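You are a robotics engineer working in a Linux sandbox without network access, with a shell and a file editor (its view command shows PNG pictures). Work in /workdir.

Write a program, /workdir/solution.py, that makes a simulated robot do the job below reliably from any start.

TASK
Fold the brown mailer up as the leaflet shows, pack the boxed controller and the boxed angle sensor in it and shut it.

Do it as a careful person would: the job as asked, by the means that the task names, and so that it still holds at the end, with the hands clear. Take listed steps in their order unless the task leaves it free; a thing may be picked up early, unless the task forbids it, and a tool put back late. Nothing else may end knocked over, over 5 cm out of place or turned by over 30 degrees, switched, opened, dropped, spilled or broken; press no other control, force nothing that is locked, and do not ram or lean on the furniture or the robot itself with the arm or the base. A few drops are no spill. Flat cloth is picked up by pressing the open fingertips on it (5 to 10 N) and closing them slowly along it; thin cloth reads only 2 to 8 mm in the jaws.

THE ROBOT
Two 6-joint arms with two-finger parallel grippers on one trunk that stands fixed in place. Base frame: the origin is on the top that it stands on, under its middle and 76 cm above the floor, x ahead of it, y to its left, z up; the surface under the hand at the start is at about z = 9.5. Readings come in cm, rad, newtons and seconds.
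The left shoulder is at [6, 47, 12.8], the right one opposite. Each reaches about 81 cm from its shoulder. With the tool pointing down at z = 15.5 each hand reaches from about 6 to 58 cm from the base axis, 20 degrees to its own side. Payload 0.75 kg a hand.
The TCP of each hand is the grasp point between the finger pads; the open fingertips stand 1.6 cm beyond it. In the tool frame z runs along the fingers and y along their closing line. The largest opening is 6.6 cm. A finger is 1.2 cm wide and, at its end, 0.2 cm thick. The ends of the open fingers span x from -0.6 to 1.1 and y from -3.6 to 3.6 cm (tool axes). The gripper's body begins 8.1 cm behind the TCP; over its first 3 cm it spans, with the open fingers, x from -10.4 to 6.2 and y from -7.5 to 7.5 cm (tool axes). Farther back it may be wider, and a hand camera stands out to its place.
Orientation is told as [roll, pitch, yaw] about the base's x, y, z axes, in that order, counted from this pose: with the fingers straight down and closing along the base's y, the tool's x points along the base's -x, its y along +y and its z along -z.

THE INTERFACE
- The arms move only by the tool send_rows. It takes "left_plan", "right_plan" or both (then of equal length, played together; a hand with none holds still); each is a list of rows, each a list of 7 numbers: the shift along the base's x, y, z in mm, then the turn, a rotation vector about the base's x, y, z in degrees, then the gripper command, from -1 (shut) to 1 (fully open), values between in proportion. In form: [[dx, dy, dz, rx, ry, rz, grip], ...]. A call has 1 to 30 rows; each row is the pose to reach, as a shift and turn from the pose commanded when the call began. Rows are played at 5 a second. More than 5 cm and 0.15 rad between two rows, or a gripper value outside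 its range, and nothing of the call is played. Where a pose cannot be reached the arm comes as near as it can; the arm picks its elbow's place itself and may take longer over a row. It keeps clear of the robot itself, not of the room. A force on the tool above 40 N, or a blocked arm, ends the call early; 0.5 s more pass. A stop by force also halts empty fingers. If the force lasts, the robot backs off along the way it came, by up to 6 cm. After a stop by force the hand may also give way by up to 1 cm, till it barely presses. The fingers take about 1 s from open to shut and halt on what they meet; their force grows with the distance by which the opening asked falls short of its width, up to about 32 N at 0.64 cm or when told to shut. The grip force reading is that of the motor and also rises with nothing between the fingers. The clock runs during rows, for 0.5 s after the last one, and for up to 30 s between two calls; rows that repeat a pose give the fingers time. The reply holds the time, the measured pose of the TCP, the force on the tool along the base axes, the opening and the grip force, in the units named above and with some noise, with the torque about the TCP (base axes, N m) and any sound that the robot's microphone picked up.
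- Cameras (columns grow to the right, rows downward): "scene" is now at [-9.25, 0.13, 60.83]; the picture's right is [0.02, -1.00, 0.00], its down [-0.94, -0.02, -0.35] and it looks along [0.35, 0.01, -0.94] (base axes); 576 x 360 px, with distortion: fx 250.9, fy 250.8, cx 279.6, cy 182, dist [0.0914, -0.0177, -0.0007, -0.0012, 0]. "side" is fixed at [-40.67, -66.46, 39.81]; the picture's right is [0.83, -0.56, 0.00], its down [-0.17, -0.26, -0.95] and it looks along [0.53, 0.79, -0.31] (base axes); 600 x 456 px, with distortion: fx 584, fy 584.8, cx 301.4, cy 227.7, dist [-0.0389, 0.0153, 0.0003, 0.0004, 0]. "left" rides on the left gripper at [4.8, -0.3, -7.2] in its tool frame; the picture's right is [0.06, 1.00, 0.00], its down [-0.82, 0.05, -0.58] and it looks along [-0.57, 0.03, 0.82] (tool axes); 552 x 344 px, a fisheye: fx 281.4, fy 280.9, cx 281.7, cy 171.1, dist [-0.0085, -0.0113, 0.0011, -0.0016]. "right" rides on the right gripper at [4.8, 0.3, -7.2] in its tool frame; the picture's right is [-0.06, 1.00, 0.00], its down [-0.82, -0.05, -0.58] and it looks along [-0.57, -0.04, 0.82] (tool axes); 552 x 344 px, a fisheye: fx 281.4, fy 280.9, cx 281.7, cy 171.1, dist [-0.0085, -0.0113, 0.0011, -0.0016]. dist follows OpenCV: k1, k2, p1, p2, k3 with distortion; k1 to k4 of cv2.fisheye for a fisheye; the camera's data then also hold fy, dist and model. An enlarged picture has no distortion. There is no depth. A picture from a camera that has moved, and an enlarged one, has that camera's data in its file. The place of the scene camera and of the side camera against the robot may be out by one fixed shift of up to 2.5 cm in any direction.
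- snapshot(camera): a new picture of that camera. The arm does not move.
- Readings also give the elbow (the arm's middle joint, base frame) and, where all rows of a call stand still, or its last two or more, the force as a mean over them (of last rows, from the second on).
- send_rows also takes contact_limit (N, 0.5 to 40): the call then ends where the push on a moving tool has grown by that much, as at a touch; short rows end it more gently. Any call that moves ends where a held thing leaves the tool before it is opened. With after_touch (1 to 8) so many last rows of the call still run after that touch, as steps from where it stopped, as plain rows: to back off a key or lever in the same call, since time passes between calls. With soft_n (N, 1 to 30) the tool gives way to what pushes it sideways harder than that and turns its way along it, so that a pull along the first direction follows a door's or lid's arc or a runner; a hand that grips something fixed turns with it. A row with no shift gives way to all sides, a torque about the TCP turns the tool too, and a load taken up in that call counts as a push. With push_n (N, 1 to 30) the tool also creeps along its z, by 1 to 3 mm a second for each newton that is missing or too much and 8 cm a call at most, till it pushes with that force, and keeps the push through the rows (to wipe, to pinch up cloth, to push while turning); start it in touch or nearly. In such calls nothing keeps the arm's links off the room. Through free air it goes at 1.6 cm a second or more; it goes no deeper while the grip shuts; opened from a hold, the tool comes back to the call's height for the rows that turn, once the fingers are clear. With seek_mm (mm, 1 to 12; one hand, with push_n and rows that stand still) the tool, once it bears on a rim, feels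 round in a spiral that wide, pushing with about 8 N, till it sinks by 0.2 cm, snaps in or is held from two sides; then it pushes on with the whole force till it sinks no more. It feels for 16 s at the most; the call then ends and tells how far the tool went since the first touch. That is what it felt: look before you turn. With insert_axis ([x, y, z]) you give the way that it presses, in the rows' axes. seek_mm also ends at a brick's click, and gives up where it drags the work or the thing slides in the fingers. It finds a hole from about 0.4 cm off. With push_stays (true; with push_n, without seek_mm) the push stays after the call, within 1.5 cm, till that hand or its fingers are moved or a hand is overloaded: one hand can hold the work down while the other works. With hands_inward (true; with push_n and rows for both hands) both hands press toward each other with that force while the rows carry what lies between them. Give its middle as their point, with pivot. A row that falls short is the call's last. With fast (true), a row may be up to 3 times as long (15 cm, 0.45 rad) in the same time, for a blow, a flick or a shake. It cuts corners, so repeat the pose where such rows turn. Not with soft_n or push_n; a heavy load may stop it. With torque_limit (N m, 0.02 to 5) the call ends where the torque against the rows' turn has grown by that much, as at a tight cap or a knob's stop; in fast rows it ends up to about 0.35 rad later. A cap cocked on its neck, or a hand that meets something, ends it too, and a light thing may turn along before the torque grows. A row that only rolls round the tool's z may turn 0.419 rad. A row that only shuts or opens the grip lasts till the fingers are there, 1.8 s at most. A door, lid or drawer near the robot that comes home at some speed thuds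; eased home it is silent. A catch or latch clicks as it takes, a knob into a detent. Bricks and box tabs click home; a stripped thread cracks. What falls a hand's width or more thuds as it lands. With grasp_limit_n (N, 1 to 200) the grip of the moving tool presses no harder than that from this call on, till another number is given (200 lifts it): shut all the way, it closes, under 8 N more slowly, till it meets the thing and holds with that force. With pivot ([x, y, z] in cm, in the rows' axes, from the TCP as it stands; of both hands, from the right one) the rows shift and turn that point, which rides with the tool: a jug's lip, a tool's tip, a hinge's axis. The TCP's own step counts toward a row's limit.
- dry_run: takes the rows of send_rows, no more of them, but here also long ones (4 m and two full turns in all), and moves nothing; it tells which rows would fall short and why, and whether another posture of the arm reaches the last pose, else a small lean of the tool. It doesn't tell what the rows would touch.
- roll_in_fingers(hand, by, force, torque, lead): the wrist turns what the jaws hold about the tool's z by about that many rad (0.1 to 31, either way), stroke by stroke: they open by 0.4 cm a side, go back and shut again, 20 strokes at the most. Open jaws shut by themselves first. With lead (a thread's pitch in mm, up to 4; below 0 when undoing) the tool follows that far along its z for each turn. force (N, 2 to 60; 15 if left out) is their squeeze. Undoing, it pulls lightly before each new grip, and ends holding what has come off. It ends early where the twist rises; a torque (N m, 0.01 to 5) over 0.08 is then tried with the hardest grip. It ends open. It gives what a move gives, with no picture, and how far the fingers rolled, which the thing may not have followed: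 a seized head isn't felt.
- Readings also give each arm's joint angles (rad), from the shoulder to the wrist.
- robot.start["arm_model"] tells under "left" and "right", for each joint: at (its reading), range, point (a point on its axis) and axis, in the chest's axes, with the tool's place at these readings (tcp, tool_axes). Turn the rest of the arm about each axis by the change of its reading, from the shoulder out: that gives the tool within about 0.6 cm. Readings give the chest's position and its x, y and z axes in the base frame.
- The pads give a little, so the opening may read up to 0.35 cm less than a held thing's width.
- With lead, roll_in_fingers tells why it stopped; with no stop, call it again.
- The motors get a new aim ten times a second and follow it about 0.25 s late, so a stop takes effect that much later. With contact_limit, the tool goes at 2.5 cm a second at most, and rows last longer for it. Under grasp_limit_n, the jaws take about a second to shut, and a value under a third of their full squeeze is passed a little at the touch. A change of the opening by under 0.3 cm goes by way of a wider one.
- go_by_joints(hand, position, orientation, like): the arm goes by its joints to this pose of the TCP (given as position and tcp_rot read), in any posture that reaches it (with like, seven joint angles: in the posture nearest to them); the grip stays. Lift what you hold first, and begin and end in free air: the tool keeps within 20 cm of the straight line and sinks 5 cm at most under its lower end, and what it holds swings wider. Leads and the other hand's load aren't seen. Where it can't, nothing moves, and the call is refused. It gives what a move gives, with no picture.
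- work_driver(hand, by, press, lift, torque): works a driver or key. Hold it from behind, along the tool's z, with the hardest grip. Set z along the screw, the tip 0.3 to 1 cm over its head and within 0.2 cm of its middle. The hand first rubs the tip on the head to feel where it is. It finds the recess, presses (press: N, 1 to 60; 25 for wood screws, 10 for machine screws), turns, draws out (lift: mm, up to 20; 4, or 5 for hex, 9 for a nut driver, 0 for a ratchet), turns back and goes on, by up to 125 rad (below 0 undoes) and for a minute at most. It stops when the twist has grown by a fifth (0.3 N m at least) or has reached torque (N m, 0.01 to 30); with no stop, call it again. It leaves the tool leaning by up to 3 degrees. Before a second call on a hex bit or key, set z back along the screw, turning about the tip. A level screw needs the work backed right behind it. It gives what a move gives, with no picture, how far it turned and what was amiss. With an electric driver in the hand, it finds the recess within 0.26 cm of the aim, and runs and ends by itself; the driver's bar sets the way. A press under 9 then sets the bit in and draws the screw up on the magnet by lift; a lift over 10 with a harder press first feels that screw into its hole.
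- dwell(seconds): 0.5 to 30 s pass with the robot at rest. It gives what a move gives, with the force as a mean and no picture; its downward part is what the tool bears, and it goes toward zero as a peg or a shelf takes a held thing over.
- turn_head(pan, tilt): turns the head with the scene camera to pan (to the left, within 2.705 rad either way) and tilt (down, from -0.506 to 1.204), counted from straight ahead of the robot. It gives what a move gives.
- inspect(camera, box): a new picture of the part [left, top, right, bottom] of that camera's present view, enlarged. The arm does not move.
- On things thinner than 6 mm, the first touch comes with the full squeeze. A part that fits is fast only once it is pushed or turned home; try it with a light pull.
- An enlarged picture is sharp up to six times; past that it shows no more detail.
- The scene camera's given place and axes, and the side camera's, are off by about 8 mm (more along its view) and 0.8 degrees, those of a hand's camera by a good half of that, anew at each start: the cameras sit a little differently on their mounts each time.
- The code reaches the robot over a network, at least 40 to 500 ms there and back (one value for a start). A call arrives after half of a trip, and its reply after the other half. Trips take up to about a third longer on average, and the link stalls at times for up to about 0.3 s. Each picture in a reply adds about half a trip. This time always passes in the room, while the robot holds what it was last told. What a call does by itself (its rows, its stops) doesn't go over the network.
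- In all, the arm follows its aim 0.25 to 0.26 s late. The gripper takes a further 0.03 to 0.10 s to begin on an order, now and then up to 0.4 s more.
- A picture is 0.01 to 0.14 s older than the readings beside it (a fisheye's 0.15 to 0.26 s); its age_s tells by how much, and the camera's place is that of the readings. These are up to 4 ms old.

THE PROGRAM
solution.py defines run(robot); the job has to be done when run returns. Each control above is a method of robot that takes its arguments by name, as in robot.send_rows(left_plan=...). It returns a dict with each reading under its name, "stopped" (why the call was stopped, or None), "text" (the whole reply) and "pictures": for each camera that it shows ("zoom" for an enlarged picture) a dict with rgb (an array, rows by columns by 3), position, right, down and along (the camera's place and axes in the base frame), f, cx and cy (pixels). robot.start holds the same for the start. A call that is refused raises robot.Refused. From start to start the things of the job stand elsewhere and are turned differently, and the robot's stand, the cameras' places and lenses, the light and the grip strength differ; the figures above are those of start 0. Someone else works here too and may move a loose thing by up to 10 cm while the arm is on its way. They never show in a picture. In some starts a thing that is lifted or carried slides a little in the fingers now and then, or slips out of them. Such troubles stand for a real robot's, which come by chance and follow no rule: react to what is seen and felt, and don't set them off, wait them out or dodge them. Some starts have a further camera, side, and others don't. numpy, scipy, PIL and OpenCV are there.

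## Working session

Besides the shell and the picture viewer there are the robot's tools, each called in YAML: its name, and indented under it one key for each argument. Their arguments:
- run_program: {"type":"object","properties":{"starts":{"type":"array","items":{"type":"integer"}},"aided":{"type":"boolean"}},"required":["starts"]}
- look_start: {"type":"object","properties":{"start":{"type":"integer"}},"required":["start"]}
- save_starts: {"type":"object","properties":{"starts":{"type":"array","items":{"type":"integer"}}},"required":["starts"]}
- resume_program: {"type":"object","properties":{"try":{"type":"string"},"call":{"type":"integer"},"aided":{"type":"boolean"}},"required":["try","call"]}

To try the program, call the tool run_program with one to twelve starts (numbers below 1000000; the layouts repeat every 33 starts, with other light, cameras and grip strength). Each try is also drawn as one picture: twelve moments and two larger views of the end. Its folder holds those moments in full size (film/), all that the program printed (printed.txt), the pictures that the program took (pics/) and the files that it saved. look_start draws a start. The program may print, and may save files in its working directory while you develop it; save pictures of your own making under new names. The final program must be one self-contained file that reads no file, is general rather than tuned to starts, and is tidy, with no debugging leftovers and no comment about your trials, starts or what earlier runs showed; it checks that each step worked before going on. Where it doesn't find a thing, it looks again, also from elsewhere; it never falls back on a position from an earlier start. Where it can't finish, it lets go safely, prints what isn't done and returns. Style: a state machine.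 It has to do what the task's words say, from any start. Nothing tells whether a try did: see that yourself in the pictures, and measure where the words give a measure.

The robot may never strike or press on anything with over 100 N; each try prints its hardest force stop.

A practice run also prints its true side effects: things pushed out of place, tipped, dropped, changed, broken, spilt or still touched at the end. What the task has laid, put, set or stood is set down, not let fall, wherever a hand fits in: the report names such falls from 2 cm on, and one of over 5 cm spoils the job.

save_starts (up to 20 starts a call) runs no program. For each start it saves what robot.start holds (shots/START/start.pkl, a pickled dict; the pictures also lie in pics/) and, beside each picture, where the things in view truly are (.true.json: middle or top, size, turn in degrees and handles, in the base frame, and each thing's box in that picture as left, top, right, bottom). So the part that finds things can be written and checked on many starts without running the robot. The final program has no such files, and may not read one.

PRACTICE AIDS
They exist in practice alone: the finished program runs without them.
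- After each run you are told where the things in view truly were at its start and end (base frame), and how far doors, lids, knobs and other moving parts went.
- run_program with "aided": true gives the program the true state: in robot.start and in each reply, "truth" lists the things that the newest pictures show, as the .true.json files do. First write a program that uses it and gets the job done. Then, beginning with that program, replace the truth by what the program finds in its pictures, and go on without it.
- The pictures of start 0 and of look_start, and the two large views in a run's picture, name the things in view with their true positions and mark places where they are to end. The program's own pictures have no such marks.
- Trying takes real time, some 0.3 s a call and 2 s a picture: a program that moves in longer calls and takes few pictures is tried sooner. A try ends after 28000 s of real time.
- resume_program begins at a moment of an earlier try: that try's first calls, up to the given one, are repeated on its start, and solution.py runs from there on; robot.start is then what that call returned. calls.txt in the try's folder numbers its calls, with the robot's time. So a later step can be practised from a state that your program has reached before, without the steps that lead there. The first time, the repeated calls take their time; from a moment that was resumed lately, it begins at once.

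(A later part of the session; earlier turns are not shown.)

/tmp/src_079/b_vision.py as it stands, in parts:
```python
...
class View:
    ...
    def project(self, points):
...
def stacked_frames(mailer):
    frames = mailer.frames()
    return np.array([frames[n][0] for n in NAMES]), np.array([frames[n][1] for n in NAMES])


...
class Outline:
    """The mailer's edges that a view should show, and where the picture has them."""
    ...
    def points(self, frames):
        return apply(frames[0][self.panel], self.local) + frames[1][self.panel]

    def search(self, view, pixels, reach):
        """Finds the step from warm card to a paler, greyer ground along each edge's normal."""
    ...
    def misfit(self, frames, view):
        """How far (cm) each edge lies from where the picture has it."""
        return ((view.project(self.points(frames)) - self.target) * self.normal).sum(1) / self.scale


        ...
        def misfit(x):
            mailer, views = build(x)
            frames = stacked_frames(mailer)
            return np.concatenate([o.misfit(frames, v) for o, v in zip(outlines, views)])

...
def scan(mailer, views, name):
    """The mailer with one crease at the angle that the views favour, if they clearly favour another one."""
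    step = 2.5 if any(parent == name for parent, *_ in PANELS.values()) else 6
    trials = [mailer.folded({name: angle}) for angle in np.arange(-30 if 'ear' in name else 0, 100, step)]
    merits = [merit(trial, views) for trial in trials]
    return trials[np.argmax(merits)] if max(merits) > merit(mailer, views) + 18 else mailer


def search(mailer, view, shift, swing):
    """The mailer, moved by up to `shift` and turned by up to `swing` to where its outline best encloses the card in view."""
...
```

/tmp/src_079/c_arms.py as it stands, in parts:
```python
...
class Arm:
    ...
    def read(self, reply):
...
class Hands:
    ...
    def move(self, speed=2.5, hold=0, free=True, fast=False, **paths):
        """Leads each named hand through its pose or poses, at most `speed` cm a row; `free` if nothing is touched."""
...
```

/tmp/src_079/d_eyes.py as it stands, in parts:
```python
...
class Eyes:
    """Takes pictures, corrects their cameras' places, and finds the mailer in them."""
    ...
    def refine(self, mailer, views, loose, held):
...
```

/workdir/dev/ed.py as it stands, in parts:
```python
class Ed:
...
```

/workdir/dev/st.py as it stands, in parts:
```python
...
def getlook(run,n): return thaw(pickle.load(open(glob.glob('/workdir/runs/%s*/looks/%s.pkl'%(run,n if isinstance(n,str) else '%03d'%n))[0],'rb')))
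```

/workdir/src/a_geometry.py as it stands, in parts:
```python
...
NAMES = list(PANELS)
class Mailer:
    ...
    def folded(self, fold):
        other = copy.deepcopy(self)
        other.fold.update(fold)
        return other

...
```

```bash
cd /workdir && sed -n 296,370p src/e_job.py; cat src/d_boxes.py src/z_run.py dev/build.py dev/devtail.py
```

```text
        arm = self.hands[hand]
        self.hands.move(**{hand: pose.shifted(1.2 * Z)})
        for _ in range(4):
            self.hands.move(speed=0.5, free=False, hold=1, **{hand: pose.shifted(-depth * Z)})
            SHOW('press', hand)
            if arm.pose.tip[2] - arm.aim.tip[2] > 0.55 * depth:
                return
            pose = pose.shifted(-0.15 * Z)
        raise Failed(f'the {hand} hand felt nothing under it')

    # ---- front and back wall

    def front_grip(self):
        return -3.0 if self.mailer.yaw > -90 else 3.0

    def way_to_edge(self):
        return vec(self.edge, 20, CARD / 2) - self.mailer.at(self.front_grip(), -6.4)

    def bring_to_edge(self):
        """Drags the blank under a fingertip until its front wall juts over the table's edge."""
        way = self.way_to_edge()
        if self.mailer.fold['front wall'] > 42:
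            return 'crease_front'
        if abs(way[0]) < 1.2 * abs(sin(self.mailer.yaw)) and abs(way[1]) < 3:
            return 'raise_front'
        if not self.may_try('drag', 8):
            raise Failed('the blank does not go where it is dragged')
        arm, axes = self.hands['left'], tool_axes(-Z, -Y)
        self.approach('left', Pose(self.mailer.at(0, 3.5, 0.1), axes, SHUT))
        self.look()
        self.press('left', Pose(self.mailer.at(0, 3.5, 0.1), axes, SHUT), 0.25)
        way = self.way_to_edge()
        start, end = arm.aim.shifted(max(0, arm.force[2] - 17) / 90 * Z), arm.aim.shifted(way + 0.5 * unit(way))
        self.hands.move(speed=1.2, free=False, hold=1, left=[start, end])
        SHOW('dragged', 'left')
        self.mailer = self.mailer.placed(*(self.mailer.origin + way)[:2], self.mailer.yaw)
        self.hands.move(free=False, left=end.shifted(-0.5 * unit(way) + 2 * Z))
        self.rise('left')
        self.look(leeway=np.inf)
        return 'bring_to_edge'

    def raise_front(self):
        """Takes the overhanging front wall and turns it upright."""
        u = self.front_grip()

        def grip():
            return self.wall_pose('left', self.mailer.folded({'front wall': 45}), 'front wall', u, 1)

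        def beside(v):
            return Pose(self.mailer.at(u, v, 0.2), grip().axes, OPEN)

        self.approach('left', beside(-10.8))
        self.look()
        if abs(self.way_to_edge()[0]) > 1.8:
            return 'bring_to_edge'
        self.hands.move(left=[beside(-10.8).shifted(6 * Z), beside(-10.8)])
        self.hands.move(speed=1, free=False, hold=3, left=[beside(-7.1), grip().opened(0.8), grip()])
        self.mailer = self.mailer.folded({'front wall': 45})
        self.note_hold('left', 'front wall')
        flat = self.mailer.placed(*self.mailer.origin[:2], self.mailer.yaw, 0.6)
        self.carry([flat.folded({'front wall': angle}) for angle in range(45, 91, 5)])
        self.look({'front wall': 4}, held=True)
        self.note_hold('left', 'front wall')
        return 'crease_front'

    def crease_front(self):
        """Bends the front wall well past upright, since it springs back."""
        if not self.hold:
            self.take_hold('left', 'front wall', 0, 1)
        self.slide((3, 19.5, 0), (3, 19.5, -90), (3, 19.5, -90, 141), (3, 19.5, -90, 100))
        return 'turn_to_back'

    def turn_to_back(self):
        self.bring(('front wall', 0, 1), (3, 19.5, -90), (3, 19.5, 30, 100), (min(9.5, self.edge + 22), 22.5, 90, 68))
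        if self.mailer.fold['back wall'] > 76:
# ---------------------------------------------------------------- the boxed parts

PARCELS = {'controller': vec(7.8, 5.6, 2.0), 'angle sensor': vec(6.2, 4.0, 1.9)}
BAND = 0.17
TRAY = 0.4


class Parcel:
    """A boxed part: the middle of its top, and its axes (along, across, up). A white band runs along its top."""

    def __init__(self, name, top, axes):
        self.name, self.size, self.top, self.axes = name, PARCELS[name], top, axes

    def moved(self, shift=(0, 0, 0), rotation_vector=(0, 0, 0)):
        return Parcel(self.name, self.top + self.axes @ shift, self.axes @ turn(rotation_vector))

    @property
    def corners(self):
        return self.top + np.array([(a, b, c) for a in (-0.5, 0.5) for b in (-0.5, 0.5) for c in (-1, 0)]) * self.size @ self.axes.T

    def match(self, view, reach, pitch, mailer=None):
        """Shifts the parcel within the plane of its top to where a view best shows its colour and its edges.

        Gives a score from 0 to 1 and the shifted parcel. What is out of sight counts for little."""
        length, width = np.round(self.size[:2] / pitch).astype(int)
        band, spare = round(BAND * width), np.round(np.broadcast_to(reach, 2) / pitch).astype(int)
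        along, across = (pitch * (np.arange(n + 2 * k + 1) - n / 2 - k) for n, k in zip((length, width), spare))
        points = self.top + np.dstack(np.meshgrid(along, across)) @ self.axes[:, :2].T
        pixels = view.project(points)
        logs = cv2.remap(view.logs, pixels.astype(np.float32), None, cv2.INTER_LINEAR) - view.cast
        red, green, blue = np.moveaxis(logs, 2, 0)
        colour = np.clip(((blue - red if self.name == 'controller' else green - blue - 2 * abs(red - green)) - 0.1) / 0.3, 0, 1)
        sides, ends = (np.tanh(np.linalg.norm(np.gradient(logs, axis=axis), axis=2) / 0.25) for axis in (0, 1))
        shown = view.inside(pixels)
        if mailer:
            shown &= first_hit(stacked_frames(mailer), view.position, points.reshape(-1, 3)).reshape(shown.shape) > 0.98

        def mean(values, rows, columns):
            sums = cv2.integral(np.dstack([values * shown + 0.1 * ~shown, shown + 0.25 * ~shown]))
            (top, bottom), (left, right) = ([slice(i, i + 2 * k + 1) for i in (a, b + 1)] for (a, b), k in zip((rows, columns), spare[::-1]))
            sums = sums[bottom, right] - sums[top, right] - sums[bottom, left] + sums[top, left]
            return sums[..., 0] / sums[..., 1]

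        edges = sum(mean(sides, (row, row), (0, length)) for row in (0, band, width))
        edges += sum(mean(ends, (0, width), (column, column)) for column in (0, length))
        filled = mean(colour, (band, width), (0, length)) - 0.5 * mean(colour, (0, band), (0, length))
        scores = edges / 5 * np.sqrt(np.clip(filled, 0, 1))
        row, column = np.unravel_index(scores.argmax(), scores.shape)
        return scores.max(), self.moved(pitch * vec(column - spare[0], row - spare[1], 0))


def best_match(parcels, *how):
    return max((parcel.match(*how) for parcel in parcels), key=lambda result: result[0])


def find_parcel(name, view, near, reach, mailer=None):
    """The parcel of that name, lying flat on the level of `near` and within `reach` of it; None if it is not seen."""
    found = Parcel(name, near + PARCELS[name][2] * Z, np.eye(3))
    for angles, reach, pitch in ((range(0, 360, 8), reach, 0.3), (np.r_[-8:9:2, 172:189:2], 1.8, 0.15), (range(-2, 3), 0.4, 0.1)):
        score, found = best_match([found.moved(rotation_vector=angle * Z) for angle in angles], view, reach, pitch, mailer)
    SAY('  parcel', name, found.top, round(heading(found.axes[:, 0]), 1), round(float(score), 2))
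    return found if score > 0.3 else None



def run(robot):
    job, state = Job(robot), 'wake'
    while state != 'done':
        state = job.step(state)
"""build.py [final] [STOP=state] [RESUME=run] [STATE=state] [OUT=path] [X=extra file]"""
import sys,glob
def build(final=False,STOP=None,RESUME=None,STATE=None,OUT='/workdir/solution.py',X=None):
    s='\n'.join(open(f).read() for f in sorted(glob.glob('/workdir/src/*.py')))
    if final: s=''.join(l for l in s.splitlines(True) if not l.strip().startswith(('SAY(','SHOW(')))
    else: s+=open('/workdir/dev/devtail.py').read()+'STOP=%r; RESUME=%r; STATE=%r\n'%(STOP,RESUME,STATE)+(open(X).read() if X else '')
    open(OUT,'w').write(s)
if __name__=='__main__': build('final' in sys.argv,**dict(a.split('=') for a in sys.argv[1:] if '=' in a))


# ======== development harness (not part of the final program)
import pickle, glob, os, time, traceback
np.set_printoptions(precision=2, suppress=True, linewidth=170)
class Tap:
    def __init__(s, r): s.r = r; s.start = r.start; s.Refused = r.Refused; s.t = r.start['time_s']; s.truth = {}; s.n = 0; s.f = open('log.txt', 'w'); s.note(r.start)
    def note(s, rep):
        s.t = rep['time_s'] + s.__dict__.get('dt', 0) if 'time_s' in rep else s.t
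        if rep.get('truth') and rep.get('pictures'): s.truth.update({t['name']: dict(t, t=s.n) for t in rep['truth'] if 'boxed' in t['name'] or 'mailer' in t['name']})
        ex = [l for l in rep.get('text', '').split('\n') if l and not l.startswith(('left_', 'right_', 'time_s', 'chest', 'head', 'left joints', 'right joints', 'stops so'))]
        if ex and 'left_position' in rep: s.say('TEXT', ex)
    def say(s, *a): print('%.0f #%d' % (s.t, s.n), *a, file=s.f, flush=True)
    def __getattr__(s, k):
        def f(**a):
            s.n += 1; rep = getattr(s.r, k)(**a); s.note(rep); return rep
        return f
def short(n): return ''.join(w[0] for w in n.split()).upper() + ('i' if 'wing' in n else '')
def compare(tap, m, tag, since=0):
    T = {k: v for k, v in tap.truth.items() if v['t'] > since}; t = T.get('brown mailer')
    o = 'at %s yaw %.1f' % (m.origin, m.yaw) + (' err %s %.1f tilt %s' % (m.origin - t['centre'], wrap(m.yaw - t['yaw']), t['tilt']) if t else '')
    for n, a in m.fold.items():
        b = T.get('brown mailer ' + n, {}).get('now')
        if abs(a) > 4 or (b is not None and abs(b) > 4): o += ' %s %.0f' % (short(n), a) + ('' if b is None else '/%.0f' % b)
    tap.say(tag, o)
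def run(robot):
    tap = Tap(robot); job, state = Job(tap), 'wake'; S = {}; t0 = time.time(); G = globals(); os.makedirs('looks', exist_ok=True)
    def pack(): return copy.deepcopy((state, tap.n, {k: v for k, v in job.__dict__.items() if k not in ('robot', 'hands', 'eyes', 'find_inside')}, job.hands.arms, {k: v for k, v in job.eyes.__dict__.items() if k not in ('robot', 'hands') and not callable(v)}))
    class P(pickle.Pickler):
        def reducer_override(s, o): return (dict, ([('__c', type(o).__name__), ('d', {k: v for k, v in o.__dict__.items() if k not in ('layers', 'logs')})],)) if type(o).__name__ in ('Mailer', 'Arm', 'Pose', 'View', 'Parcel') else NotImplemented
    def thaw(o):
        if isinstance(o, dict) and '__c' in o: x = object.__new__(G[o['__c']]); x.__dict__.update(thaw(o['d'])); return x
        return {k: thaw(v) for k, v in o.items()} if isinstance(o, dict) else type(o)(thaw(v) for v in o) if isinstance(o, (list, tuple)) else o
    if tap.t > 0.2:
        S = pickle.load(open(RESUME(robot) if callable(RESUME) else '/workdir/runs/%s/state.pkl' % RESUME.split('@')[0], 'rb')); k = min(S, key=lambda k: abs(k - tap.t) if callable(RESUME) else abs(S[k][1] - int(RESUME.split('@')[1]))); S = {a: thaw(b) for a, b in S.items() if a <= k}
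        state, tap.n, a, arms, e = copy.deepcopy(S[k]); job.__dict__.update(a); job.hands.arms.update(arms); job.hands.holder = job.hold and job.hold[0]; job.tries = collections.Counter(job.tries); job.eyes.__dict__.update(e); state = STATE or state
        tap.say('resumed', k, state); tap.t = k if not callable(RESUME) else tap.t; tap.dt = tap.t - robot.start['time_s']
    G['SAY'] = tap.say
    def show(tag, *hs):
        for h in hs or HANDS:
            a = job.hands[h]; tap.say(' ', tag, h[0], 'tip', a.pose.tip, 'err', a.pose.tip - a.aim.tip, 'rot', turn_vector(a.pose.axes @ a.aim.axes.T), 'F', a.force, 'w', a.width)
    G['SHOW'] = show
    refine = job.eyes.refine
    def refined(m, views, *a, **k):
        r = refine(m, views, *a, **k); compare(tap, r[0], '  look %d %.2f' % r[1:3], tap.n - len(views) - 1)
        P(open('looks/%03d.pkl' % tap.n, 'wb')).dump(dict(prior=m, views=views, args=a, found=r[0], truth={k: v for k, v in tap.truth.items() if v['t'] >= tap.n - len(views)})); return r
    job.eyes.refine = refined
    from_hand = job.eyes.from_hand
    def kept(hand):
        v = from_hand(hand); a = job.hands[hand].pose
        if state in ('pick', 'place'): P(open('looks/h%03d.pkl' % tap.n, 'wb')).dump(dict(view=v, pose=a, load=job.load, mailer=job.mailer))
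        return v
    job.eyes.from_hand = kept
    find_inside = job.find_inside
    def told(name):
        r = find_inside(name); T = tap.truth; t = T.get('brown mailer'); k = 'boxed ' + name
        if t and k in T: tap.say('  true', name, np.subtract(T[k]['centre'], t['centre']) @ turn(t['yaw'] * Z), wrap(T[k]['yaw'] - t['yaw']), T[k]['tilt'])
        return r
    job.find_inside = told
    try:
        while state != 'done' and (state != STOP):
            S[tap.t] = pack(); tap.say('STATE', state)
            if hasattr(type(robot), 'keep'): robot.keep(tap.t, state)
            state = job.step(state) if hasattr(job, 'step') else getattr(job, state)()
        S[tap.t] = pack(); tap.say('END', state, 'cpu %.0f' % (time.time() - t0))
        if hasattr(type(robot), 'keep'): robot.keep(tap.t, state)
    except Exception:
        tb = traceback.format_exc().splitlines(); m = 'EXC %s | %s' % (tb[-1], ' > '.join(l.split('line ')[1].replace(', in ', ':') for l in tb if l.startswith('  File'))); tap.say(m); hasattr(type(robot), 'keep') or print(m)
    finally:
        P(open('state.pkl', 'wb')).dump(S); tap.f.close()
def PEEK(job, tag, *cams):
    tap = job.robot; n = tap.n
    for c in cams or ('scene',): tap.snapshot(camera=c)
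    T = {k: v for k, v in tap.truth.items() if v['t'] > n}; t = T.get('brown mailer')
    for k in ('boxed controller', 'boxed angle sensor'):
        if k in T and t and np.linalg.norm(np.subtract(T[k]['centre'], t['centre'])[:2]) < 9: tap.say('  PEEK', k, np.subtract(T[k]['centre'], t['centre']) @ turn(t['yaw'] * Z), wrap(T[k]['yaw'] - t['yaw']), T[k]['tilt'])
    tap.say('  PEEK', tag, t and (t['centre'], t['yaw'], t['tilt']), ' '.join('%s %.0f' % (short(k[13:]), v['now']) for k, v in T.items() if 'now' in v and abs(v['now']) > 3))
```

```bash
cd /workdir && cat src/a_geometry.py src/b_vision.py
```

```text
"""Folds a roll-end mailer, packs two boxed parts in it and shuts it.

Lengths are in cm and angles in degrees, except joint angles (rad). The mailer's own axes are u (across, to its
right), v (from the front wall to the lid) and w (up from its floor).
"""
import collections
import contextlib
import copy
import re

import cv2
import numpy as np
from scipy.optimize import least_squares
from scipy.spatial.transform import Rotation

# ---------------------------------------------------------------- vectors and turns


def vec(*values):
    return np.array(values, float)


def unit(v):
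    return v / np.maximum(np.linalg.norm(v, axis=-1, keepdims=True), 1e-9)


def sin(degrees):
    return np.sin(np.radians(degrees))


def cos(degrees):
    return np.cos(np.radians(degrees))


def wrap(degrees):
    return (degrees + 180) % 360 - 180


def heading(v):
    return float(np.degrees(np.arctan2(v[1], v[0])))


def level(degrees):
    return vec(cos(degrees), sin(degrees), 0)


def turn(rotation_vector):
    return cv2.Rodrigues(np.radians(np.asarray(rotation_vector, float)))[0]


def turn_vector(matrix):
    return np.degrees(Rotation.from_matrix(matrix).as_rotvec())


X, Y, Z = np.eye(3)

# ---------------------------------------------------------------- the mailer

CARD = 0.2
HALF_DEPTH = 4.85
WALL = 6.25
EAR_HINGE = 7.92
SIDE_HINGE = 8.2
LID_HINGE = 11.1
TUCK_HINGE = 20.55
TUCK = 5.6
WING_HINGE = 7.24
SIDES = {'left': -1, 'right': 1}


def make_panels():
    """name: (parent, a point on the hinge, the hinge's axis, the outline on the flat blank)."""
    def mirrored(half):
        return half + [(-u, v) for u, v in reversed(half)]

    panels = {
        'floor': (None, (0, 0), (1, 0), mirrored([(8.2, -4.85), (8.2, 4.85)])),
        'front wall': ('floor', (0, -4.85), (-1, 0), mirrored([(7.92, -11.1), (7.92, -4.85)])),
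        'back wall': ('floor', (0, 4.85), (1, 0), mirrored([(7.92, 4.85), (7.92, 11.1)])),
        'lid': ('back wall', (0, 11.1), (1, 0), mirrored([(7.24, 11.1), (7.24, 20.55)])),
        'tuck flap': ('lid', (0, 20.55), (1, 0),
                      mirrored([(6.75, 20.55), (6.75, 24.3), (6.4, 25.3), (5.6, 25.95), (4.7, 26.15)])),
    }
    ear = [(7.92, 5.15), (12.0, 5.15), (12.35, 5.5), (12.35, 9.45), (9.9, 10.75), (7.92, 10.9)]
    wing = [(7.24, 11.3), (8.3, 11.45), (9.4, 11.9), (10.6, 12.8), (11.6, 13.9), (12.55, 15.3), (12.55, 18.1),
            (7.24, 19.9)]
    for side, s in SIDES.items():
        for part, parent, hinge, outline in (
                ('front ear', 'front wall', 7.92, [(u, -v) for u, v in ear]),
                ('back ear', 'back wall', 7.92, ear),
                ('outer wall', 'floor', 8.2, [(8.2, -4.85), (8.8, -5), (14.45, -5), (14.45, 5), (8.8, 5), (8.2, 4.85)]),
                ('wall top', side + ' outer wall', 14.45, [(14.45, -4.63), (15.02, -4.63), (15.02, 4.63), (14.45, 4.63)]),
                ('inner wall', side + ' wall top', 15.02, [(15.02, -4.63), (21.05, -4.33), (21.05, 4.33), (15.02, 4.63)]),
                ('lid wing', 'lid', 7.24, wing)):
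            panels[f'{side} {part}'] = (parent, (s * hinge, 0), (0, -s), [(s * u, v) for u, v in outline])
    return panels


PANELS = make_panels()
NAMES = list(PANELS)


class Mailer:
    """Where the middle of the mailer's floor is, how the floor is turned and how far each crease is folded."""

    def __init__(self, origin, yaw):
        self.origin = vec(origin[0], origin[1], CARD / 2)
        self.axes = turn(yaw * Z)
        self.fold = dict.fromkeys(NAMES[1:], 0.0)

    @property
    def yaw(self):
        return heading(self.axes[:, 0])

    def at(self, u, v, w=0.0):
        return self.origin + self.axes @ vec(u, v, w)

    def along(self, u, v, w=0.0):
        return self.axes @ vec(u, v, w)

    def encloses(self, point):
        u, v, _ = (point - self.origin) @ self.axes
        return abs(u) < SIDE_HINGE and abs(v) < HALF_DEPTH

    def frames(self):
        """For each panel, the turn and the shift that take points of the flat blank to where they now are."""
        frames = {'floor': (self.axes, self.origin)}
        for name, (parent, pivot, axis, _) in PANELS.items():
            if parent:
                bend, pivot = turn(self.fold[name] * vec(*axis, 0)), vec(*pivot, 0)
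                axes, origin = frames[parent]
                frames[name] = (axes @ bend, origin + axes @ (pivot - bend @ pivot))
        return frames

    def on(self, name, u, v, w=0.0):
        axes, origin = self.frames()[name]
        return origin + axes @ vec(u, v, w)

    def folded(self, fold):
        other = copy.deepcopy(self)
        other.fold.update(fold)
        return other

    def placed(self, x, y, yaw, lift=0.0):
        other = Mailer((x, y), yaw).folded(self.fold)
        other.origin[2] += lift
        return other

# ---------------------------------------------------------------- pictures

DARK = np.log(85)


class View:
    """A picture with its camera's lens and place."""

    def __init__(self, picture):
        self.position = np.array(picture['position'], float)
        self.axes = Rotation.from_matrix(np.array([picture[k] for k in ('right', 'down', 'along')], float).T).as_matrix()
        self.focal = vec(picture['f'], picture.get('fy', picture['f']))
        self.centre = vec(picture['cx'], picture['cy'])
        self.fisheye = picture.get('model') == 'fisheye'
        self.dist = np.array(picture.get('dist', np.zeros(5)), float)
        self.rgb = np.asarray(picture['rgb'])
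        self.size = vec(*self.rgb.shape[1::-1])
        self.logs = np.log(cv2.GaussianBlur(self.rgb.astype(np.float32), (0, 0), 0.6) + 10)
        red, _, blue = np.moveaxis(self.logs, 2, 0)
        self.layers = np.dstack([red - blue, blue, red])
        self.cast = np.clip(np.median((self.logs - blue[..., None])[red > DARK - 0.5], 0), -0.15, (0.3, 0.15, 0))

    def project(self, points):
        local = (points - self.position) @ self.axes
        k = self.dist
        if self.fisheye:
            radius = np.hypot(local[..., 0], local[..., 1]) + 1e-9
            angle = np.minimum(np.arctan2(radius, local[..., 2]), 1.4)
            flat = local[..., :2] * (angle * np.polyval([*k[::-1], 1], angle ** 2) / radius)[..., None]
        else:
            flat = local[..., :2] / np.maximum(local[..., 2:], 1e-3)
            x, y = flat[..., 0], flat[..., 1]
            r2 = np.minimum(x * x + y * y, 3)
            scale = np.polyval([k[4], k[1], k[0], 1], r2)
            flat = np.stack([x * scale + 2 * k[2] * x * y + k[3] * (r2 + 2 * x * x),
                             y * scale + 2 * k[3] * x * y + k[2] * (r2 + 2 * y * y)], -1)
        return flat * self.focal + self.centre

    def inside(self, pixels, margin=2):
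        return ((pixels > margin) & (pixels < self.size - 1 - margin)).all(-1)

    def sample(self, pixels):
        """Warmth (log red over blue), log blue and log red at a grid of pixels."""
        return cv2.remap(self.layers, pixels.astype(np.float32), None, cv2.INTER_LINEAR, borderMode=cv2.BORDER_REPLICATE)

    def moved(self, shift, rotation_vector, about=None):
        other = copy.copy(self)
        about = self.position if about is None else about
        rotation = turn(rotation_vector)
        other.position, other.axes = about + shift + rotation @ (self.position - about), rotation @ self.axes
        return other


def make_edges(spacing=0.35):
    """Points along the rim of each panel, with the rim's direction, its outward normal and whether it is a crease."""
    rows = []
    for index, (name, (parent, pivot, axis, outline)) in enumerate(PANELS.items()):
        corners = np.array(outline, float)
        hinges = [(vec(*p), vec(*a), np.array(o) @ vec(*a)) for n, (up, p, a, o) in PANELS.items() if up == name]
        for a, b in zip(corners, np.roll(corners, -1, 0)):
            tangent = unit(b - a)
            normal = vec(tangent[1], -tangent[0])
            normal *= np.sign(normal @ (a - corners.mean(0)))
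            if parent and abs(tangent @ axis) > 0.999 and abs((a - pivot) @ normal) < 1e-6:
                continue
            count = max(1, round(np.linalg.norm(b - a) / spacing))
            for t in (np.arange(count) + 0.5) / count:
                p = a + t * (b - a)
                crease = any(abs(tangent @ d) > 0.999 and abs((p - q) @ normal) < 1e-6 and span.min() < p @ d < span.max()
                             for q, d, span in hinges)
                if name != 'front wall' or abs(p[0]) > 1.3:
                    rows.append((index, *p, 0, *tangent, 0, *normal, 0, crease))
    rows = np.array(rows)
    return rows[:, 0].astype(int), rows[:, 1:4], rows[:, 4:7], rows[:, 7:10], rows[:, 10] > 0


def make_bounds():
    """For each panel, the lines that bound it, as rows (a, b, c) with a u + b v + c < 0 inside."""
    bounds = []
    for _, _, _, outline in PANELS.values():
        corners = np.array(outline, float)
        normals = unit(np.roll(corners, -1, 0) - corners) @ [[0, -1], [1, 0]]
        normals *= np.sign(((corners - corners.mean(0)) * normals).sum(1))[:, None]
        bounds.append(np.c_[normals, -(normals * corners).sum(1)])
    return bounds


EDGE_PANEL, EDGE_POINT, EDGE_TANGENT, EDGE_NORMAL, EDGE_CREASE = make_edges()
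BOUNDS = make_bounds()


def stacked_frames(mailer):
    frames = mailer.frames()
    return np.array([frames[n][0] for n in NAMES]), np.array([frames[n][1] for n in NAMES])


def apply(axes, vectors):
    return np.einsum('nij,nj->ni', axes, vectors)


def first_hit(frames, eye, points):
    """How far along each line from the eye (0) through a point (1) the first card lies; infinite if none does."""
    nearest = np.full(len(points), np.inf)
    for axes, origin, bounds in zip(*frames, BOUNDS):
        start, ray = (eye - origin) @ axes, (points - eye) @ axes
        t = -start[2] / np.where(abs(ray[:, 2]) < 1e-9, 1e-9, ray[:, 2])
        hit = ((start[:2] + t[:, None] * ray[:, :2]) @ bounds[:, :2].T + bounds[:, 2]).max(1) < 0.02
        nearest = np.where(hit & (t > 0) & (t < nearest), t, nearest)
    return nearest


class Outline:
    """The mailer's edges that a view should show, and where the picture has them."""

    def __init__(self, mailer, view, reach):
        frames = stacked_frames(mailer)
        axes = frames[0][EDGE_PANEL]
        points = apply(axes, EDGE_POINT) + frames[1][EDGE_PANEL]
        tangent, normal = apply(axes, EDGE_TANGENT), apply(axes, EDGE_NORMAL)
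        distance = np.linalg.norm(points - view.position, axis=1)
        ray = (points - view.position) / distance[:, None]
        across = unit(np.cross(ray, tangent))
        across *= np.where((across * normal).sum(1) < 0, -1, 1)[:, None]
        seen = (1 - first_hit(frames, view.position, points)) * distance < 0.3
        seen &= view.inside(view.project(points)) & (abs((ray * tangent).sum(1)) < 0.9)
        clear = np.ones(len(points), bool)
        for gap in (0.12, 0.3, 0.55):
            clear &= np.isinf(first_hit(frames, view.position, points + gap * across))
        keep = seen & clear
        self.panel = EDGE_PANEL[keep]
        face = np.sign((axes[:, :, 2] * across).sum(1))[:, None]
        self.local = (EDGE_POINT + face * CARD / 2 * Z)[keep]
        points = self.points(frames)
        pixels = view.project(points)
        step = (view.project(points + 0.05 * across[keep]) - pixels) / 0.05
        self.normal = unit(view.project(points + 0.05 * tangent[keep]) - pixels) @ [[0, -1], [1, 0]]
        self.normal *= np.sign((self.normal * step).sum(1))[:, None]
        self.scale = (self.normal * step).sum(1)
        self.target, self.weight, self.plain = pixels, np.zeros(len(pixels)), np.zeros(len(pixels))
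        if len(pixels):
            self.search(view, pixels, reach)

    def points(self, frames):
        return apply(frames[0][self.panel], self.local) + frames[1][self.panel]

    def search(self, view, pixels, reach):
        """Finds the step from warm card to a paler, greyer ground along each edge's normal."""
        pitch = np.maximum(0.6, 0.06 * self.scale)
        count = int(np.ceil((reach * self.scale / pitch).max())) + 6
        steps = np.arange(-count, count + 1)
        grid = pixels[:, None] + (pitch[:, None] * steps)[..., None] * self.normal[:, None]
        warmth, blue, red = np.moveaxis(view.sample(grid), 2, 0)

        def mean(values, first, last):
            return sum(np.roll(values, -k, 1) for k in range(first, last + 1)) / (last - first + 1)

        offset = pitch[:, None] * steps / self.scale[:, None]
        score = np.minimum(mean(warmth, -5, -2) - mean(warmth, 2, 5), 0.45)
        score *= (mean(blue, 2, 5) > mean(blue, -5, -2) - 0.15) & (abs(steps) < count - 5) & view.inside(grid, 4)
        slope = np.roll(blue - warmth, -1, 1) - np.roll(blue - warmth, 1, 1)
        merit = (score > 0.22) * (score + 0.4 * np.clip(slope, 0, 0.6)) * np.maximum(0, 1 - 0.5 * (offset / reach) ** 2)
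        rows, best = np.arange(len(pixels))[:, None], merit.argmax(1)[:, None]
        around = np.clip(best + np.arange(-2, 5), 0, 2 * count)
        rise = np.roll(np.exp(blue), -1, 1) - np.roll(np.exp(blue), 1, 1)
        pull = np.maximum(rise[rows, around], 1) ** 2
        found = (steps[around] * pull).sum(1) / pull.sum(1)
        self.target = pixels + (pitch * found)[:, None] * self.normal
        self.weight = (merit[rows, best][:, 0] > 0.15) * 1.0
        self.plain = np.maximum(self.weight, np.minimum(red[:, count - 5], red[:, count + 5]) > DARK)

    def misfit(self, frames, view):
        """How far (cm) each edge lies from where the picture has it."""
        return ((view.project(self.points(frames)) - self.target) * self.normal).sum(1) / self.scale


def fit(build, spread, reaches=(1.6, 1.0, 0.6, 0.4, 0.3, 0.3)):
    """Finds the changes x, expected within `spread`, for which the mailer and the views of build(x) agree best.

    Gives x, its covariance, the number of edge points that agree and their share of those in plain view."""
    spread = np.array(spread, float)
    x = np.zeros(len(spread))
    for reach in reaches:
        mailer, views = build(x)
        outlines = [Outline(mailer, view, reach) for view in views]

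        def misfit(x):
            mailer, views = build(x)
            frames = stacked_frames(mailer)
            return np.concatenate([o.misfit(frames, v) for o, v in zip(outlines, views)])

        error = misfit(x)
        slopes = np.array([(misfit(x + 0.01 * d) - error) / 0.01 for d in np.eye(len(x))]).T
        found = np.concatenate([o.weight for o in outlines])
        step = np.zeros(len(x))
        for width in (1.0, 0.5, 0.35, 0.25):
            weight = found / (1 + ((error + slopes @ step) / (width * reach)) ** 2) ** 2 / 0.15 ** 2
            normal = (slopes.T * weight) @ slopes + np.diag(spread ** -2)
            step = -np.linalg.solve(normal, (slopes.T * weight) @ error + x / spread ** 2)
        x = x + step
    agree = int((found * (abs(error + slopes @ step) < 0.12)).sum())
    return x, np.linalg.inv(normal), agree, agree / max(1, sum(o.plain.sum() for o in outlines))


def merit(mailer, views):
    """The number of edge points that the views bear out, less the number that they plainly lack."""
    frames, outlines = stacked_frames(mailer), [Outline(mailer, view, 0.4) for view in views]
    return sum((2 * o.weight * (abs(o.misfit(frames, view)) < 0.3) - o.plain).sum() for o, view in zip(outlines, views))


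def scan(mailer, views, name):
    """The mailer with one crease at the angle that the views favour, if they clearly favour another one."""
    step = 2.5 if any(parent == name for parent, *_ in PANELS.values()) else 6
    trials = [mailer.folded({name: angle}) for angle in np.arange(-30 if 'ear' in name else 0, 100, step)]
    merits = [merit(trial, views) for trial in trials]
    return trials[np.argmax(merits)] if max(merits) > merit(mailer, views) + 18 else mailer


def search(mailer, view, shift, swing):
    """The mailer, moved by up to `shift` and turned by up to `swing` to where its outline best encloses the card in view."""
    warmth, _, red = np.moveaxis(view.layers, 2, 0)
    warmth = warmth - np.median(warmth[red > DARK])
    card = np.where((warmth > 0.25) & (warmth < 1.1), 1, np.where(red > DARK, -1, 0)).astype(np.float32)
    card = cv2.GaussianBlur(card, (0, 0), 1.5)
    frames, outline = stacked_frames(mailer), ~EDGE_CREASE & (np.arange(len(EDGE_CREASE)) % 4 == 0)
    inner, outer = ((apply(frames[0][EDGE_PANEL], EDGE_POINT + gap * EDGE_NORMAL) + frames[1][EDGE_PANEL])[outline]
                    for gap in (-1.0, 1.3))
    outer = outer[np.isinf(first_hit(frames, view.position, outer))]
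    points, signs = np.r_[inner, outer], np.r_[np.ones(len(inner)), np.full(len(outer), -0.7)] / len(inner)
    steps = np.arange(-shift, shift + 0.1, 1.0)
    shifts = np.array([(x, y, 0) for x in steps for y in steps])
    best = (-np.inf,)
    for angle in np.arange(-swing, swing + 0.1, 5):
        pixels = view.project((points - mailer.origin) @ turn(angle * Z).T + mailer.origin + shifts[:, None])
        scores = cv2.remap(card, pixels.astype(np.float32), None, cv2.INTER_LINEAR) @ signs
        best = max(best, (scores.max() - 1e-4 * abs(angle), angle, scores.argmax()))
    found = Mailer(mailer.origin + shifts[best[2]], mailer.yaw + best[1])
    return found.folded(mailer.fold)


def finger_outline():
    """Points and directions along the silhouette of the open fingertips, in the tool's axes."""
    lines = (((1.45, 4.6, -1), (0.92, 3.45, 1.64)), ((0.92, 3.3, 1.64), (-0.08, 3.3, 1.65)), ((-0.08, 3.3, 1.65), (-0.54, 3.3, -1)))
    rows = [(vec(1, s, 1) * (vec(*a) + t * (vec(*b) - a)), s * vec(1, s, 1) * unit(vec(*b) - a))
            for s in (1, -1) for a, b in lines for t in np.linspace(0.15, 0.85, 9)]
    return np.array([r[0] for r in rows]), np.array([r[1] for r in rows])


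def mount_shift(view, tcp, axes):
    """How far (tool axes) a hand's camera sits from its given place, told from its own fingers; None if unclear."""
    local, tangent = finger_outline()
    shift = np.zeros(3)

    def pixels(shift):
        return view.project(tcp + (local - shift) @ axes.T)

    for reach in (36, 24, 12, 6, 4):
        here = pixels(shift)
        normal = unit(pixels(shift - 0.05 * tangent) - here) @ [[0, 1], [-1, 0]]
        normal *= np.sign(normal[12, 0] * (view.centre[0] - here[12, 0]))
        steps = np.arange(-reach - 4, reach + 5)
        red = view.sample(here[:, None] + steps[:, None] * normal[:, None])[..., 2]
        rise = sum(np.roll(red, -k, 1) - np.roll(red, k, 1) for k in (1, 2, 3)) / 3
        merit = np.minimum(rise, 0.8) * (np.roll(red, 3, 1) < DARK + 0.2) * (abs(steps) <= reach) * (1 - 0.4 * (steps / reach) ** 2)
        rows, around = np.arange(len(here))[:, None], np.clip(merit.argmax(1)[:, None] + np.arange(-3, 4), 0, len(steps) - 1)
        pull = np.maximum((np.roll(np.exp(red), -1, 1) - np.roll(np.exp(red), 1, 1))[rows, around], 1) ** 2
        offset, clear = (steps[around] * pull).sum(1) / pull.sum(1), merit.max(1) > 0.3

        def misfit(shift):
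            return np.r_[clear * (((pixels(shift) - here) * normal).sum(1) - offset), shift / 0.4]

        shift = least_squares(misfit, shift, loss='cauchy', f_scale=reach / 4).x
    return shift if (clear & (abs(misfit(shift)[:-3]) < 2)).mean() > 0.75 else None


def table_edge(view):
    """The x of the table's near edge: the line along y at which the picture steps most to a brighter grey."""
    x, y = np.meshgrid(np.arange(-20, -2, 0.1), np.r_[-34:-8:0.5, 8:34:0.5])
    warmth, _, red = np.moveaxis(view.sample(view.project(np.stack([x, y, 0 * x], -1))), 2, 0)
    rise = abs(red[:, 8:] - red[:, :-8]) * (abs(warmth[:, 8:] - warmth[:, :-8]) < 0.15)
    return float(x[0, 4 + np.median(rise, 0).argmax()])
```

```bash
cd /workdir && python3 - <<'E'
import sys; sys.path.insert(0,'dev')
from ed import Ed
e=Ed('src/g_shut.py')
e("steps = ((48, 112), (54, 113), (60, 111), (66, 103), (72, 95))","steps = ((48, 116), (54, 118), (60, 115), (66, 106), (72, 96))")
e=Ed('src/f_pack.py')
e("self.hands.move(speed=0.6, free=False, right=grip)","self.hands.move(speed=0.6, free=False, hold=2, right=grip)")
E
grep -n "(48, 116)" src/g_shut.py; grep -n "hold=2, right=grip)" src/f_pack.py
ls runs | tail -14
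for d in runs/088_*; do awk -v d=$d '/STATE/{s=$4} /look [0-9]+ 0\./{ if ($5<0.76) print d, s, $0}' $d/log.txt | cut -c1-230; done
```

```text
118:        steps = ((48, 116), (54, 118), (60, 115), (66, 106), (72, 96))
96:        self.hands.move(speed=0.6, free=False, hold=2, right=grip)
086_start37
087_start35
088_start100
088_start101
088_start102
088_start103
088_start104
088_start105
088_start106
088_start107
088_start108
088_start109
088_start110
088_start111
runs/088_start101 raise_side 439 #201   look 282 0.72 at [10.19 10.71  0.1 ] yaw 152.0 err [-0.01 -0.09 -0.4 ] 0.0 tilt 2 FW 87/88 BW 87/86 LFE 90/89 LBE 90/89 LOW 88/90 LWT 90/85 LIW 90/95 RFE 82 RBE 82 ROW 46 RWT 0/6
runs/088_start101 raise_side 439 #203   look 283 0.73 at [10.17 10.7   0.1 ] yaw 152.1 err [-0.03 -0.1  -0.3 ] 0.1 tilt 2 FW 87/88 BW 87/86 LFE 90/89 LBE 90/89 LOW 88/90 LWT 90/85 LIW 90/95 RFE 82 RBE 82 ROW 46 RWT 0/6
runs/088_start102 fold_wing 625 #301   look 263 0.75 at [ 7.54 17.77  0.05] yaw -49.3 err [ 0.84 -0.13 -0.15] -0.3 tilt 0 FW 86 BW 85/86 LFE 90 LBE 90/89 LOW 94 LWT 90/91 LIW 90 RFE 90/89 RBE 90/89 ROW 91/90 RWT 90/91 RIW 90/88 RL
runs/088_start102 fold_wing 625 #303   look 262 0.75 at [ 7.53 17.78  0.05] yaw -49.3 err [ 0.83 -0.12 -0.15] -1.3 tilt 0 FW 86 BW 85/86 LFE 90 LBE 90/89 LOW 94 LWT 90/91 LIW 90 RFE 90/89 RBE 90/89 ROW 91/90 RWT 90/91 RIW 90/88 RL
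runs/088_start106 press_lid 719 #359   look 230 0.64 at [13.25 15.34  0.08] yaw 169.3 err [-0.65 -0.26 -0.02] 1.3 tilt 0 FW 84 BW 91/91 L 91/91 TF 88 LFE 91 LBE 91/89 LOW 90/90 LWT 90/90 LIW 90/90 LLWi 95/92 RFE 90 RBE 90/89 ROW 9
runs/088_start106 press_lid 719 #359   look 261 0.67 at [13.24 15.34  0.07] yaw 169.2 err [-0.66 -0.26 -0.03] 1.2 tilt 0 FW 84 BW 91/91 L 89/91 TF 88 LFE 91 LBE 91/89 LOW 90/90 LWT 90/90 LIW 90/90 LLWi 95/92 RFE 90 RBE 90/89 ROW 9
runs/088_start106 press_lid 719 #361   look 232 0.64 at [13.25 15.34  0.08] yaw 169.3 err [-0.65 -0.26 -0.02] 1.3 tilt 0 FW 84 BW 91/91 L 88/91 TF 88 LFE 91 LBE 91/89 LOW 90/90 LWT 90/90 LIW 90/90 LLWi 95/92 RFE 90 RBE 90/89 ROW 9
runs/088_start106 press_lid 719 #361   look 261 0.67 at [13.24 15.34  0.07] yaw 169.2 err [-0.66 -0.26 -0.03] 1.2 tilt 0 FW 84 BW 91/91 L 89/91 TF 88 LFE 91 LBE 91/89 LOW 90/90 LWT 90/90 LIW 90/90 LLWi 95/92 RFE 90 RBE 90/89 ROW 9
runs/088_start108 fold_ear 444 #181   look 206 0.74 at [10.48 10.91  0.1 ] yaw 151.6 err [ 0.48  0.01 -0.5 ] -0.4 tilt 3 FW 87/88 BW 84 LFE 90/89 LBE 90/89 LOW 90/90 LWT 90/91 LIW 90/90 RFE 82/81 RBE 82/87
runs/088_start108 fold_ear 444 #183   look 204 0.73 at [10.41 10.92  0.1 ] yaw 151.6 err [ 0.51  0.02 -0.5 ] -0.4 tilt 3 FW 87/87 BW 84 LFE 90/89 LBE 90/89 LOW 89/90 LWT 90/91 LIW 90/90 RFE 82/81 RBE 82/87
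runs/088_start111 raise_side 262 #118   look 384 0.74 at [ 9.12 16.71  0.1 ] yaw -12.8 err [ 0.42 -0.19  0.  ] -0.8 tilt 0 FW 79/81 BW 78/78 LFE 82 LBE 82 LOW 46/43 RBE -25/-20
runs/088_start111 raise_side 262 #120   look 385 0.73 at [ 9.1  16.73  0.1 ] yaw -12.7 err [ 0.4  -0.17  0.  ] -0.7 tilt 0 FW 79/80 BW 78/78 LFE 82 LBE 82 LOW 46/43 RBE -25/-20
runs/088_start111 press_lid 723 #355   look 245 0.72 at [13.98 15.04  0.1 ] yaw 167.2 err [ 0.38 -0.16  0.  ] -0.8 tilt 0 FW 83 BW 91/91 L 91/92 TF 88 LFE 91 LBE 91/89 LOW 90/90 LWT 90/85 LIW 90/94 LLWi 95/94 RFE 90 RBE 90/89 ROW 
runs/088_start111 press_lid 723 #355   look 247 0.72 at [13.98 15.03  0.1 ] yaw 167.2 err [ 0.38 -0.17  0.  ] -0.8 tilt 0 FW 83 BW 91/91 L 88/92 TF 88 LFE 91 LBE 91/89 LOW 90/90 LWT 90/85 LIW 90/94 LLWi 95/94 RFE 90 RBE 90/89 ROW 
runs/088_start111 press_lid 723 #355   look 254 0.66 at [13.98 15.03  0.1 ] yaw 167.2 err [ 0.38 -0.17  0.  ] -0.8 tilt 0 FW 83 BW 91/91 L 88/92 TF 60 LFE 91 LBE 91/89 LOW 90/90 LWT 90/85 LIW 90/94 LLWi 95/94 RFE 90 RBE 90/89 ROW 
runs/088_start111 press_lid 723 #357   look 246 0.72 at [13.98 15.04  0.1 ] yaw 167.2 err [ 0.38 -0.16  0.  ] -0.8 tilt 0 FW 83 BW 91/91 L 91/92 TF 88 LFE 91 LBE 91/89 LOW 90/90 LWT 90/85 LIW 90/94 LLWi 95/94 RFE 90 RBE 90/89 ROW 
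runs/088_start111 press_lid 723 #357   look 255 0.66 at [13.97 15.04  0.1 ] yaw 167.2 err [ 0.37 -0.16  0.  ] -0.8 tilt 0 FW 83 BW 91/91 L 88/92 TF 88 LFE 91 LBE 91/89 LOW 90/90 LWT 90/85 LIW 90/94 LLWi 95/94 RFE 90 RBE 90/89 ROW 
runs/088_start111 press_lid 723 #357   look 246 0.72 at [13.97 15.04  0.1 ] yaw 167.2 err [ 0.37 -0.16  0.  ] -0.8 tilt 0 FW 83 BW 91/91 L 91/92 TF 54 LFE 91 LBE 91/89 LOW 90/90 LWT 90/85 LIW 90/94 LLWi 95/94 RFE 90 RBE 90/89 ROW 
```

```bash
cd /workdir && cat dev/st.py | head -60; ls runs/088_start106/looks | tail -5; ls runs/088_start106/pics | tail -8
```

```text
import json,glob,pickle,sys,time
exec(''.join(open(f).read()+'\n' for f in sorted(glob.glob('/workdir/src/*.py'))))
np.set_printoptions(precision=2,suppress=True,linewidth=170); SAY=print; SHOW=lambda *a:0
def thaw(o):
    if isinstance(o,dict) and '__c' in o:
        x=object.__new__(globals()[o['__c']]); x.__dict__.update(thaw(o['d']))
        if o['__c']=='View':
            y=View(dict(position=x.position,right=x.axes[:,0],down=x.axes[:,1],along=x.axes[:,2],f=1,cx=0,cy=0,rgb=x.rgb)); x.layers=y.layers; x.logs=y.logs; x.cast=y.cast
        return x
    return {k:thaw(v) for k,v in o.items()} if isinstance(o,dict) else type(o)(thaw(v) for v in o) if isinstance(o,(list,tuple)) else o
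def getjob(run,call=9999):
    S=pickle.load(open(glob.glob('/workdir/runs/%s*/state.pkl'%run)[0],'rb')); k=min(S,key=lambda k:abs(S[k][1]-call)); state,n,a,arms,e=thaw(S[k])
    class R: start=pickle.load(open('/workdir/shots/0/start.pkl','rb'))
    j=Job(R); j.__dict__.update(a); j.hands.arms.update(arms); j.eyes.__dict__.update(e); print(state,n); return j
def getlook(run,n): return thaw(pickle.load(open(glob.glob('/workdir/runs/%s*/looks/%s.pkl'%(run,n if isinstance(n,str) else '%03d'%n))[0],'rb')))
361.pkl
h236.pkl
h246.pkl
h271.pkl
h281.pkl
405_right.json
405_right.png
406_zoom.json
406_zoom.png
407_scene.json
407_scene.png
408_zoom.json
408_zoom.png
```

```bash
cd /workdir && cat > /tmp/ov.py <<'E'
import sys
sys.path.insert(0,'/workdir/dev')
from st import *
def overlay(run,n,scale=1.6):
    L=getlook(run,n); m=L['found']; ims=[]
    for v in L['views']:
        im=cv2.resize(np.ascontiguousarray(v.rgb[...,::-1]),None,fx=scale,fy=scale)
        o=Outline(m,v,0.3); fr=stacked_frames(m); px=v.project(o.points(fr)); err=o.misfit(fr,v)
        ok=(o.weight>0)&(abs(err)<0.12)
        print(v.size, 'agree',ok.sum(),'plain',o.plain.sum(), {NAMES[p]:(int(ok[o.panel==p].sum()),int(o.plain[o.panel==p].sum())) for p in np.unique(o.panel)})
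        for p,k,w,pl in zip(px,ok,o.weight,o.plain):
            cv2.circle(im,(int(p[0]*scale),int(p[1]*scale)),2,(0,255,0) if k else (0,200,255) if w else (0,0,255) if pl else (255,0,0),-1)
        ims.append(im)
    h=max(i.shape[0] for i in ims)
    return np.hstack([np.pad(i,((0,h-i.shape[0]),(0,0),(0,0))) for i in ims])
if __name__=='__main__':
    im=overlay(sys.argv[1],int(sys.argv[2]),1.2)
    cv2.imwrite('/tmp/m.png',im)
E
python3 /tmp/ov.py 088_start106 359
```

```text
[552. 344.] agree 123 plain 229.0 {'floor': (42, 50), 'front wall': (6, 39), 'back wall': (0, 13), 'lid': (21, 56), 'left outer wall': (29, 29), 'left wall top': (1, 1), 'right front ear': (1, 8), 'right back ear': (3, 5), 'right outer wall': (20, 28)}
[576. 358.] agree 145 plain 196.0 {'floor': (74, 74), 'front wall': (16, 26), 'back wall': (1, 1), 'tuck flap': (4, 40), 'left front ear': (1, 1), 'left outer wall': (45, 45), 'left wall top': (0, 1), 'right outer wall': (4, 8)}
```

View /tmp/m.png

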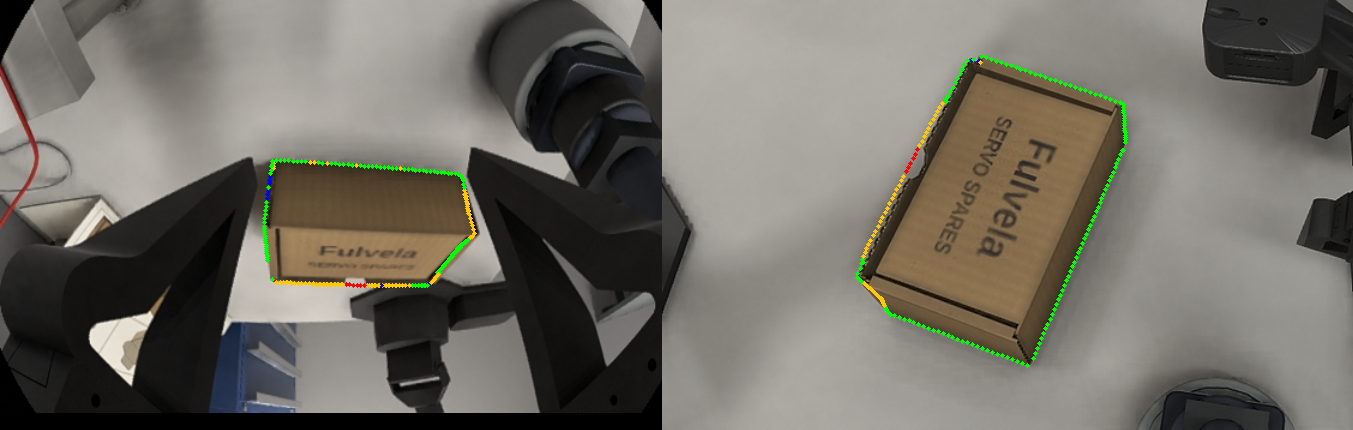

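```bash
cd /workdir && cat > /tmp/fin.py <<'E'
import sys,re,os
sys.path.insert(0,'/workdir/dev')
from st import *
E_=Eyes(None,None)
for d in sorted(glob.glob('/workdir/runs/088_*')):
    lines=open(d+'/log.txt').read().split('\n'); i=max(k for k,l in enumerate(lines) if 'STATE press_lid' in l)
    l=[x for x in lines[i:] if ' look ' in x][0]; n=int(l.split()[1][1:])
    L=getlook(os.path.basename(d),n); out=os.path.basename(d)+' true '+re.search(r' L \S+',l)[0]
    t=L['truth']; 
    for tuck in (88,97):
        m=L['prior'].folded({'tuck flap':tuck,'lid':91,'back wall':91})
        f,a,s=E_.refine(m,L['views'],{'lid':10,'tuck flap':10},False)
        res=[(f,a,s)]
        for name in ('lid','tuck flap'):
            o=scan(f,L['views'],name)
            if o is not f:
                r=E_.refine(o,L['views'],{'lid':10,'tuck flap':10},False)
                if r[2]>s-0.01: f,a,s=r
        out+=' | %d: sh %.2f L %.1f BW %.1f T %.0f FW %.0f'%(tuck,s,f.fold['lid'],f.fold['back wall'],f.fold['tuck flap'],f.fold['front wall'])
    print(out,flush=True)
E
python3 /tmp/fin.py
```

```text
088_start100 true  L 91/92 | 88: sh 0.94 L 91.0 BW 91.0 T 88 FW 84 | 97: sh 0.94 L 91.0 BW 91.0 T 97 FW 84
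088_start101 true  L 91/91 | 88: sh 0.96 L 91.0 BW 91.0 T 54 FW 84 | 97: sh 0.96 L 91.0 BW 91.0 T 54 FW 84
088_start102 true  L 91/91 | 88: sh 0.96 L 91.0 BW 91.0 T 88 FW 83 | 97: sh 0.96 L 91.0 BW 91.0 T 97 FW 83
088_start103 true  L 91/91 | 88: sh 0.91 L 91.0 BW 91.0 T 88 FW 84 | 97: sh 0.91 L 91.0 BW 91.0 T 97 FW 84
088_start104 true  L 91/92 | 88: sh 0.90 L 91.3 BW 91.0 T 54 FW 84 | 97: sh 0.90 L 91.3 BW 91.0 T 54 FW 84
088_start105 true  L 91/91 | 88: sh 0.91 L 91.0 BW 91.0 T 88 FW 86 | 97: sh 0.91 L 91.0 BW 91.0 T 97 FW 86
088_start106 true  L 91/91 | 88: sh 0.77 L 88.0 BW 90.9 T 88 FW 84 | 97: sh 0.77 L 88.0 BW 90.9 T 97 FW 84
088_start107 true  L 91/92 | 88: sh 0.90 L 87.5 BW 91.0 T 88 FW 83 | 97: sh 0.90 L 87.5 BW 91.0 T 97 FW 83
088_start108 true  L 91/91 | 88: sh 0.94 L 91.0 BW 91.0 T 88 FW 84 | 97: sh 0.94 L 91.0 BW 91.0 T 97 FW 84
088_start109 true  L 91/92 | 88: sh 0.93 L 91.0 BW 91.0 T 88 FW 85 | 97: sh 0.93 L 91.0 BW 91.0 T 97 FW 85
088_start110 true  L 91/91 | 88: sh 0.93 L 91.0 BW 91.0 T 54 FW 84 | 97: sh 0.93 L 91.0 BW 91.0 T 54 FW 84
088_start111 true  L 91/92 | 88: sh 0.72 L 91.0 BW 91.0 T 88 FW 83 | 97: sh 0.72 L 91.0 BW 91.0 T 97 FW 83
```

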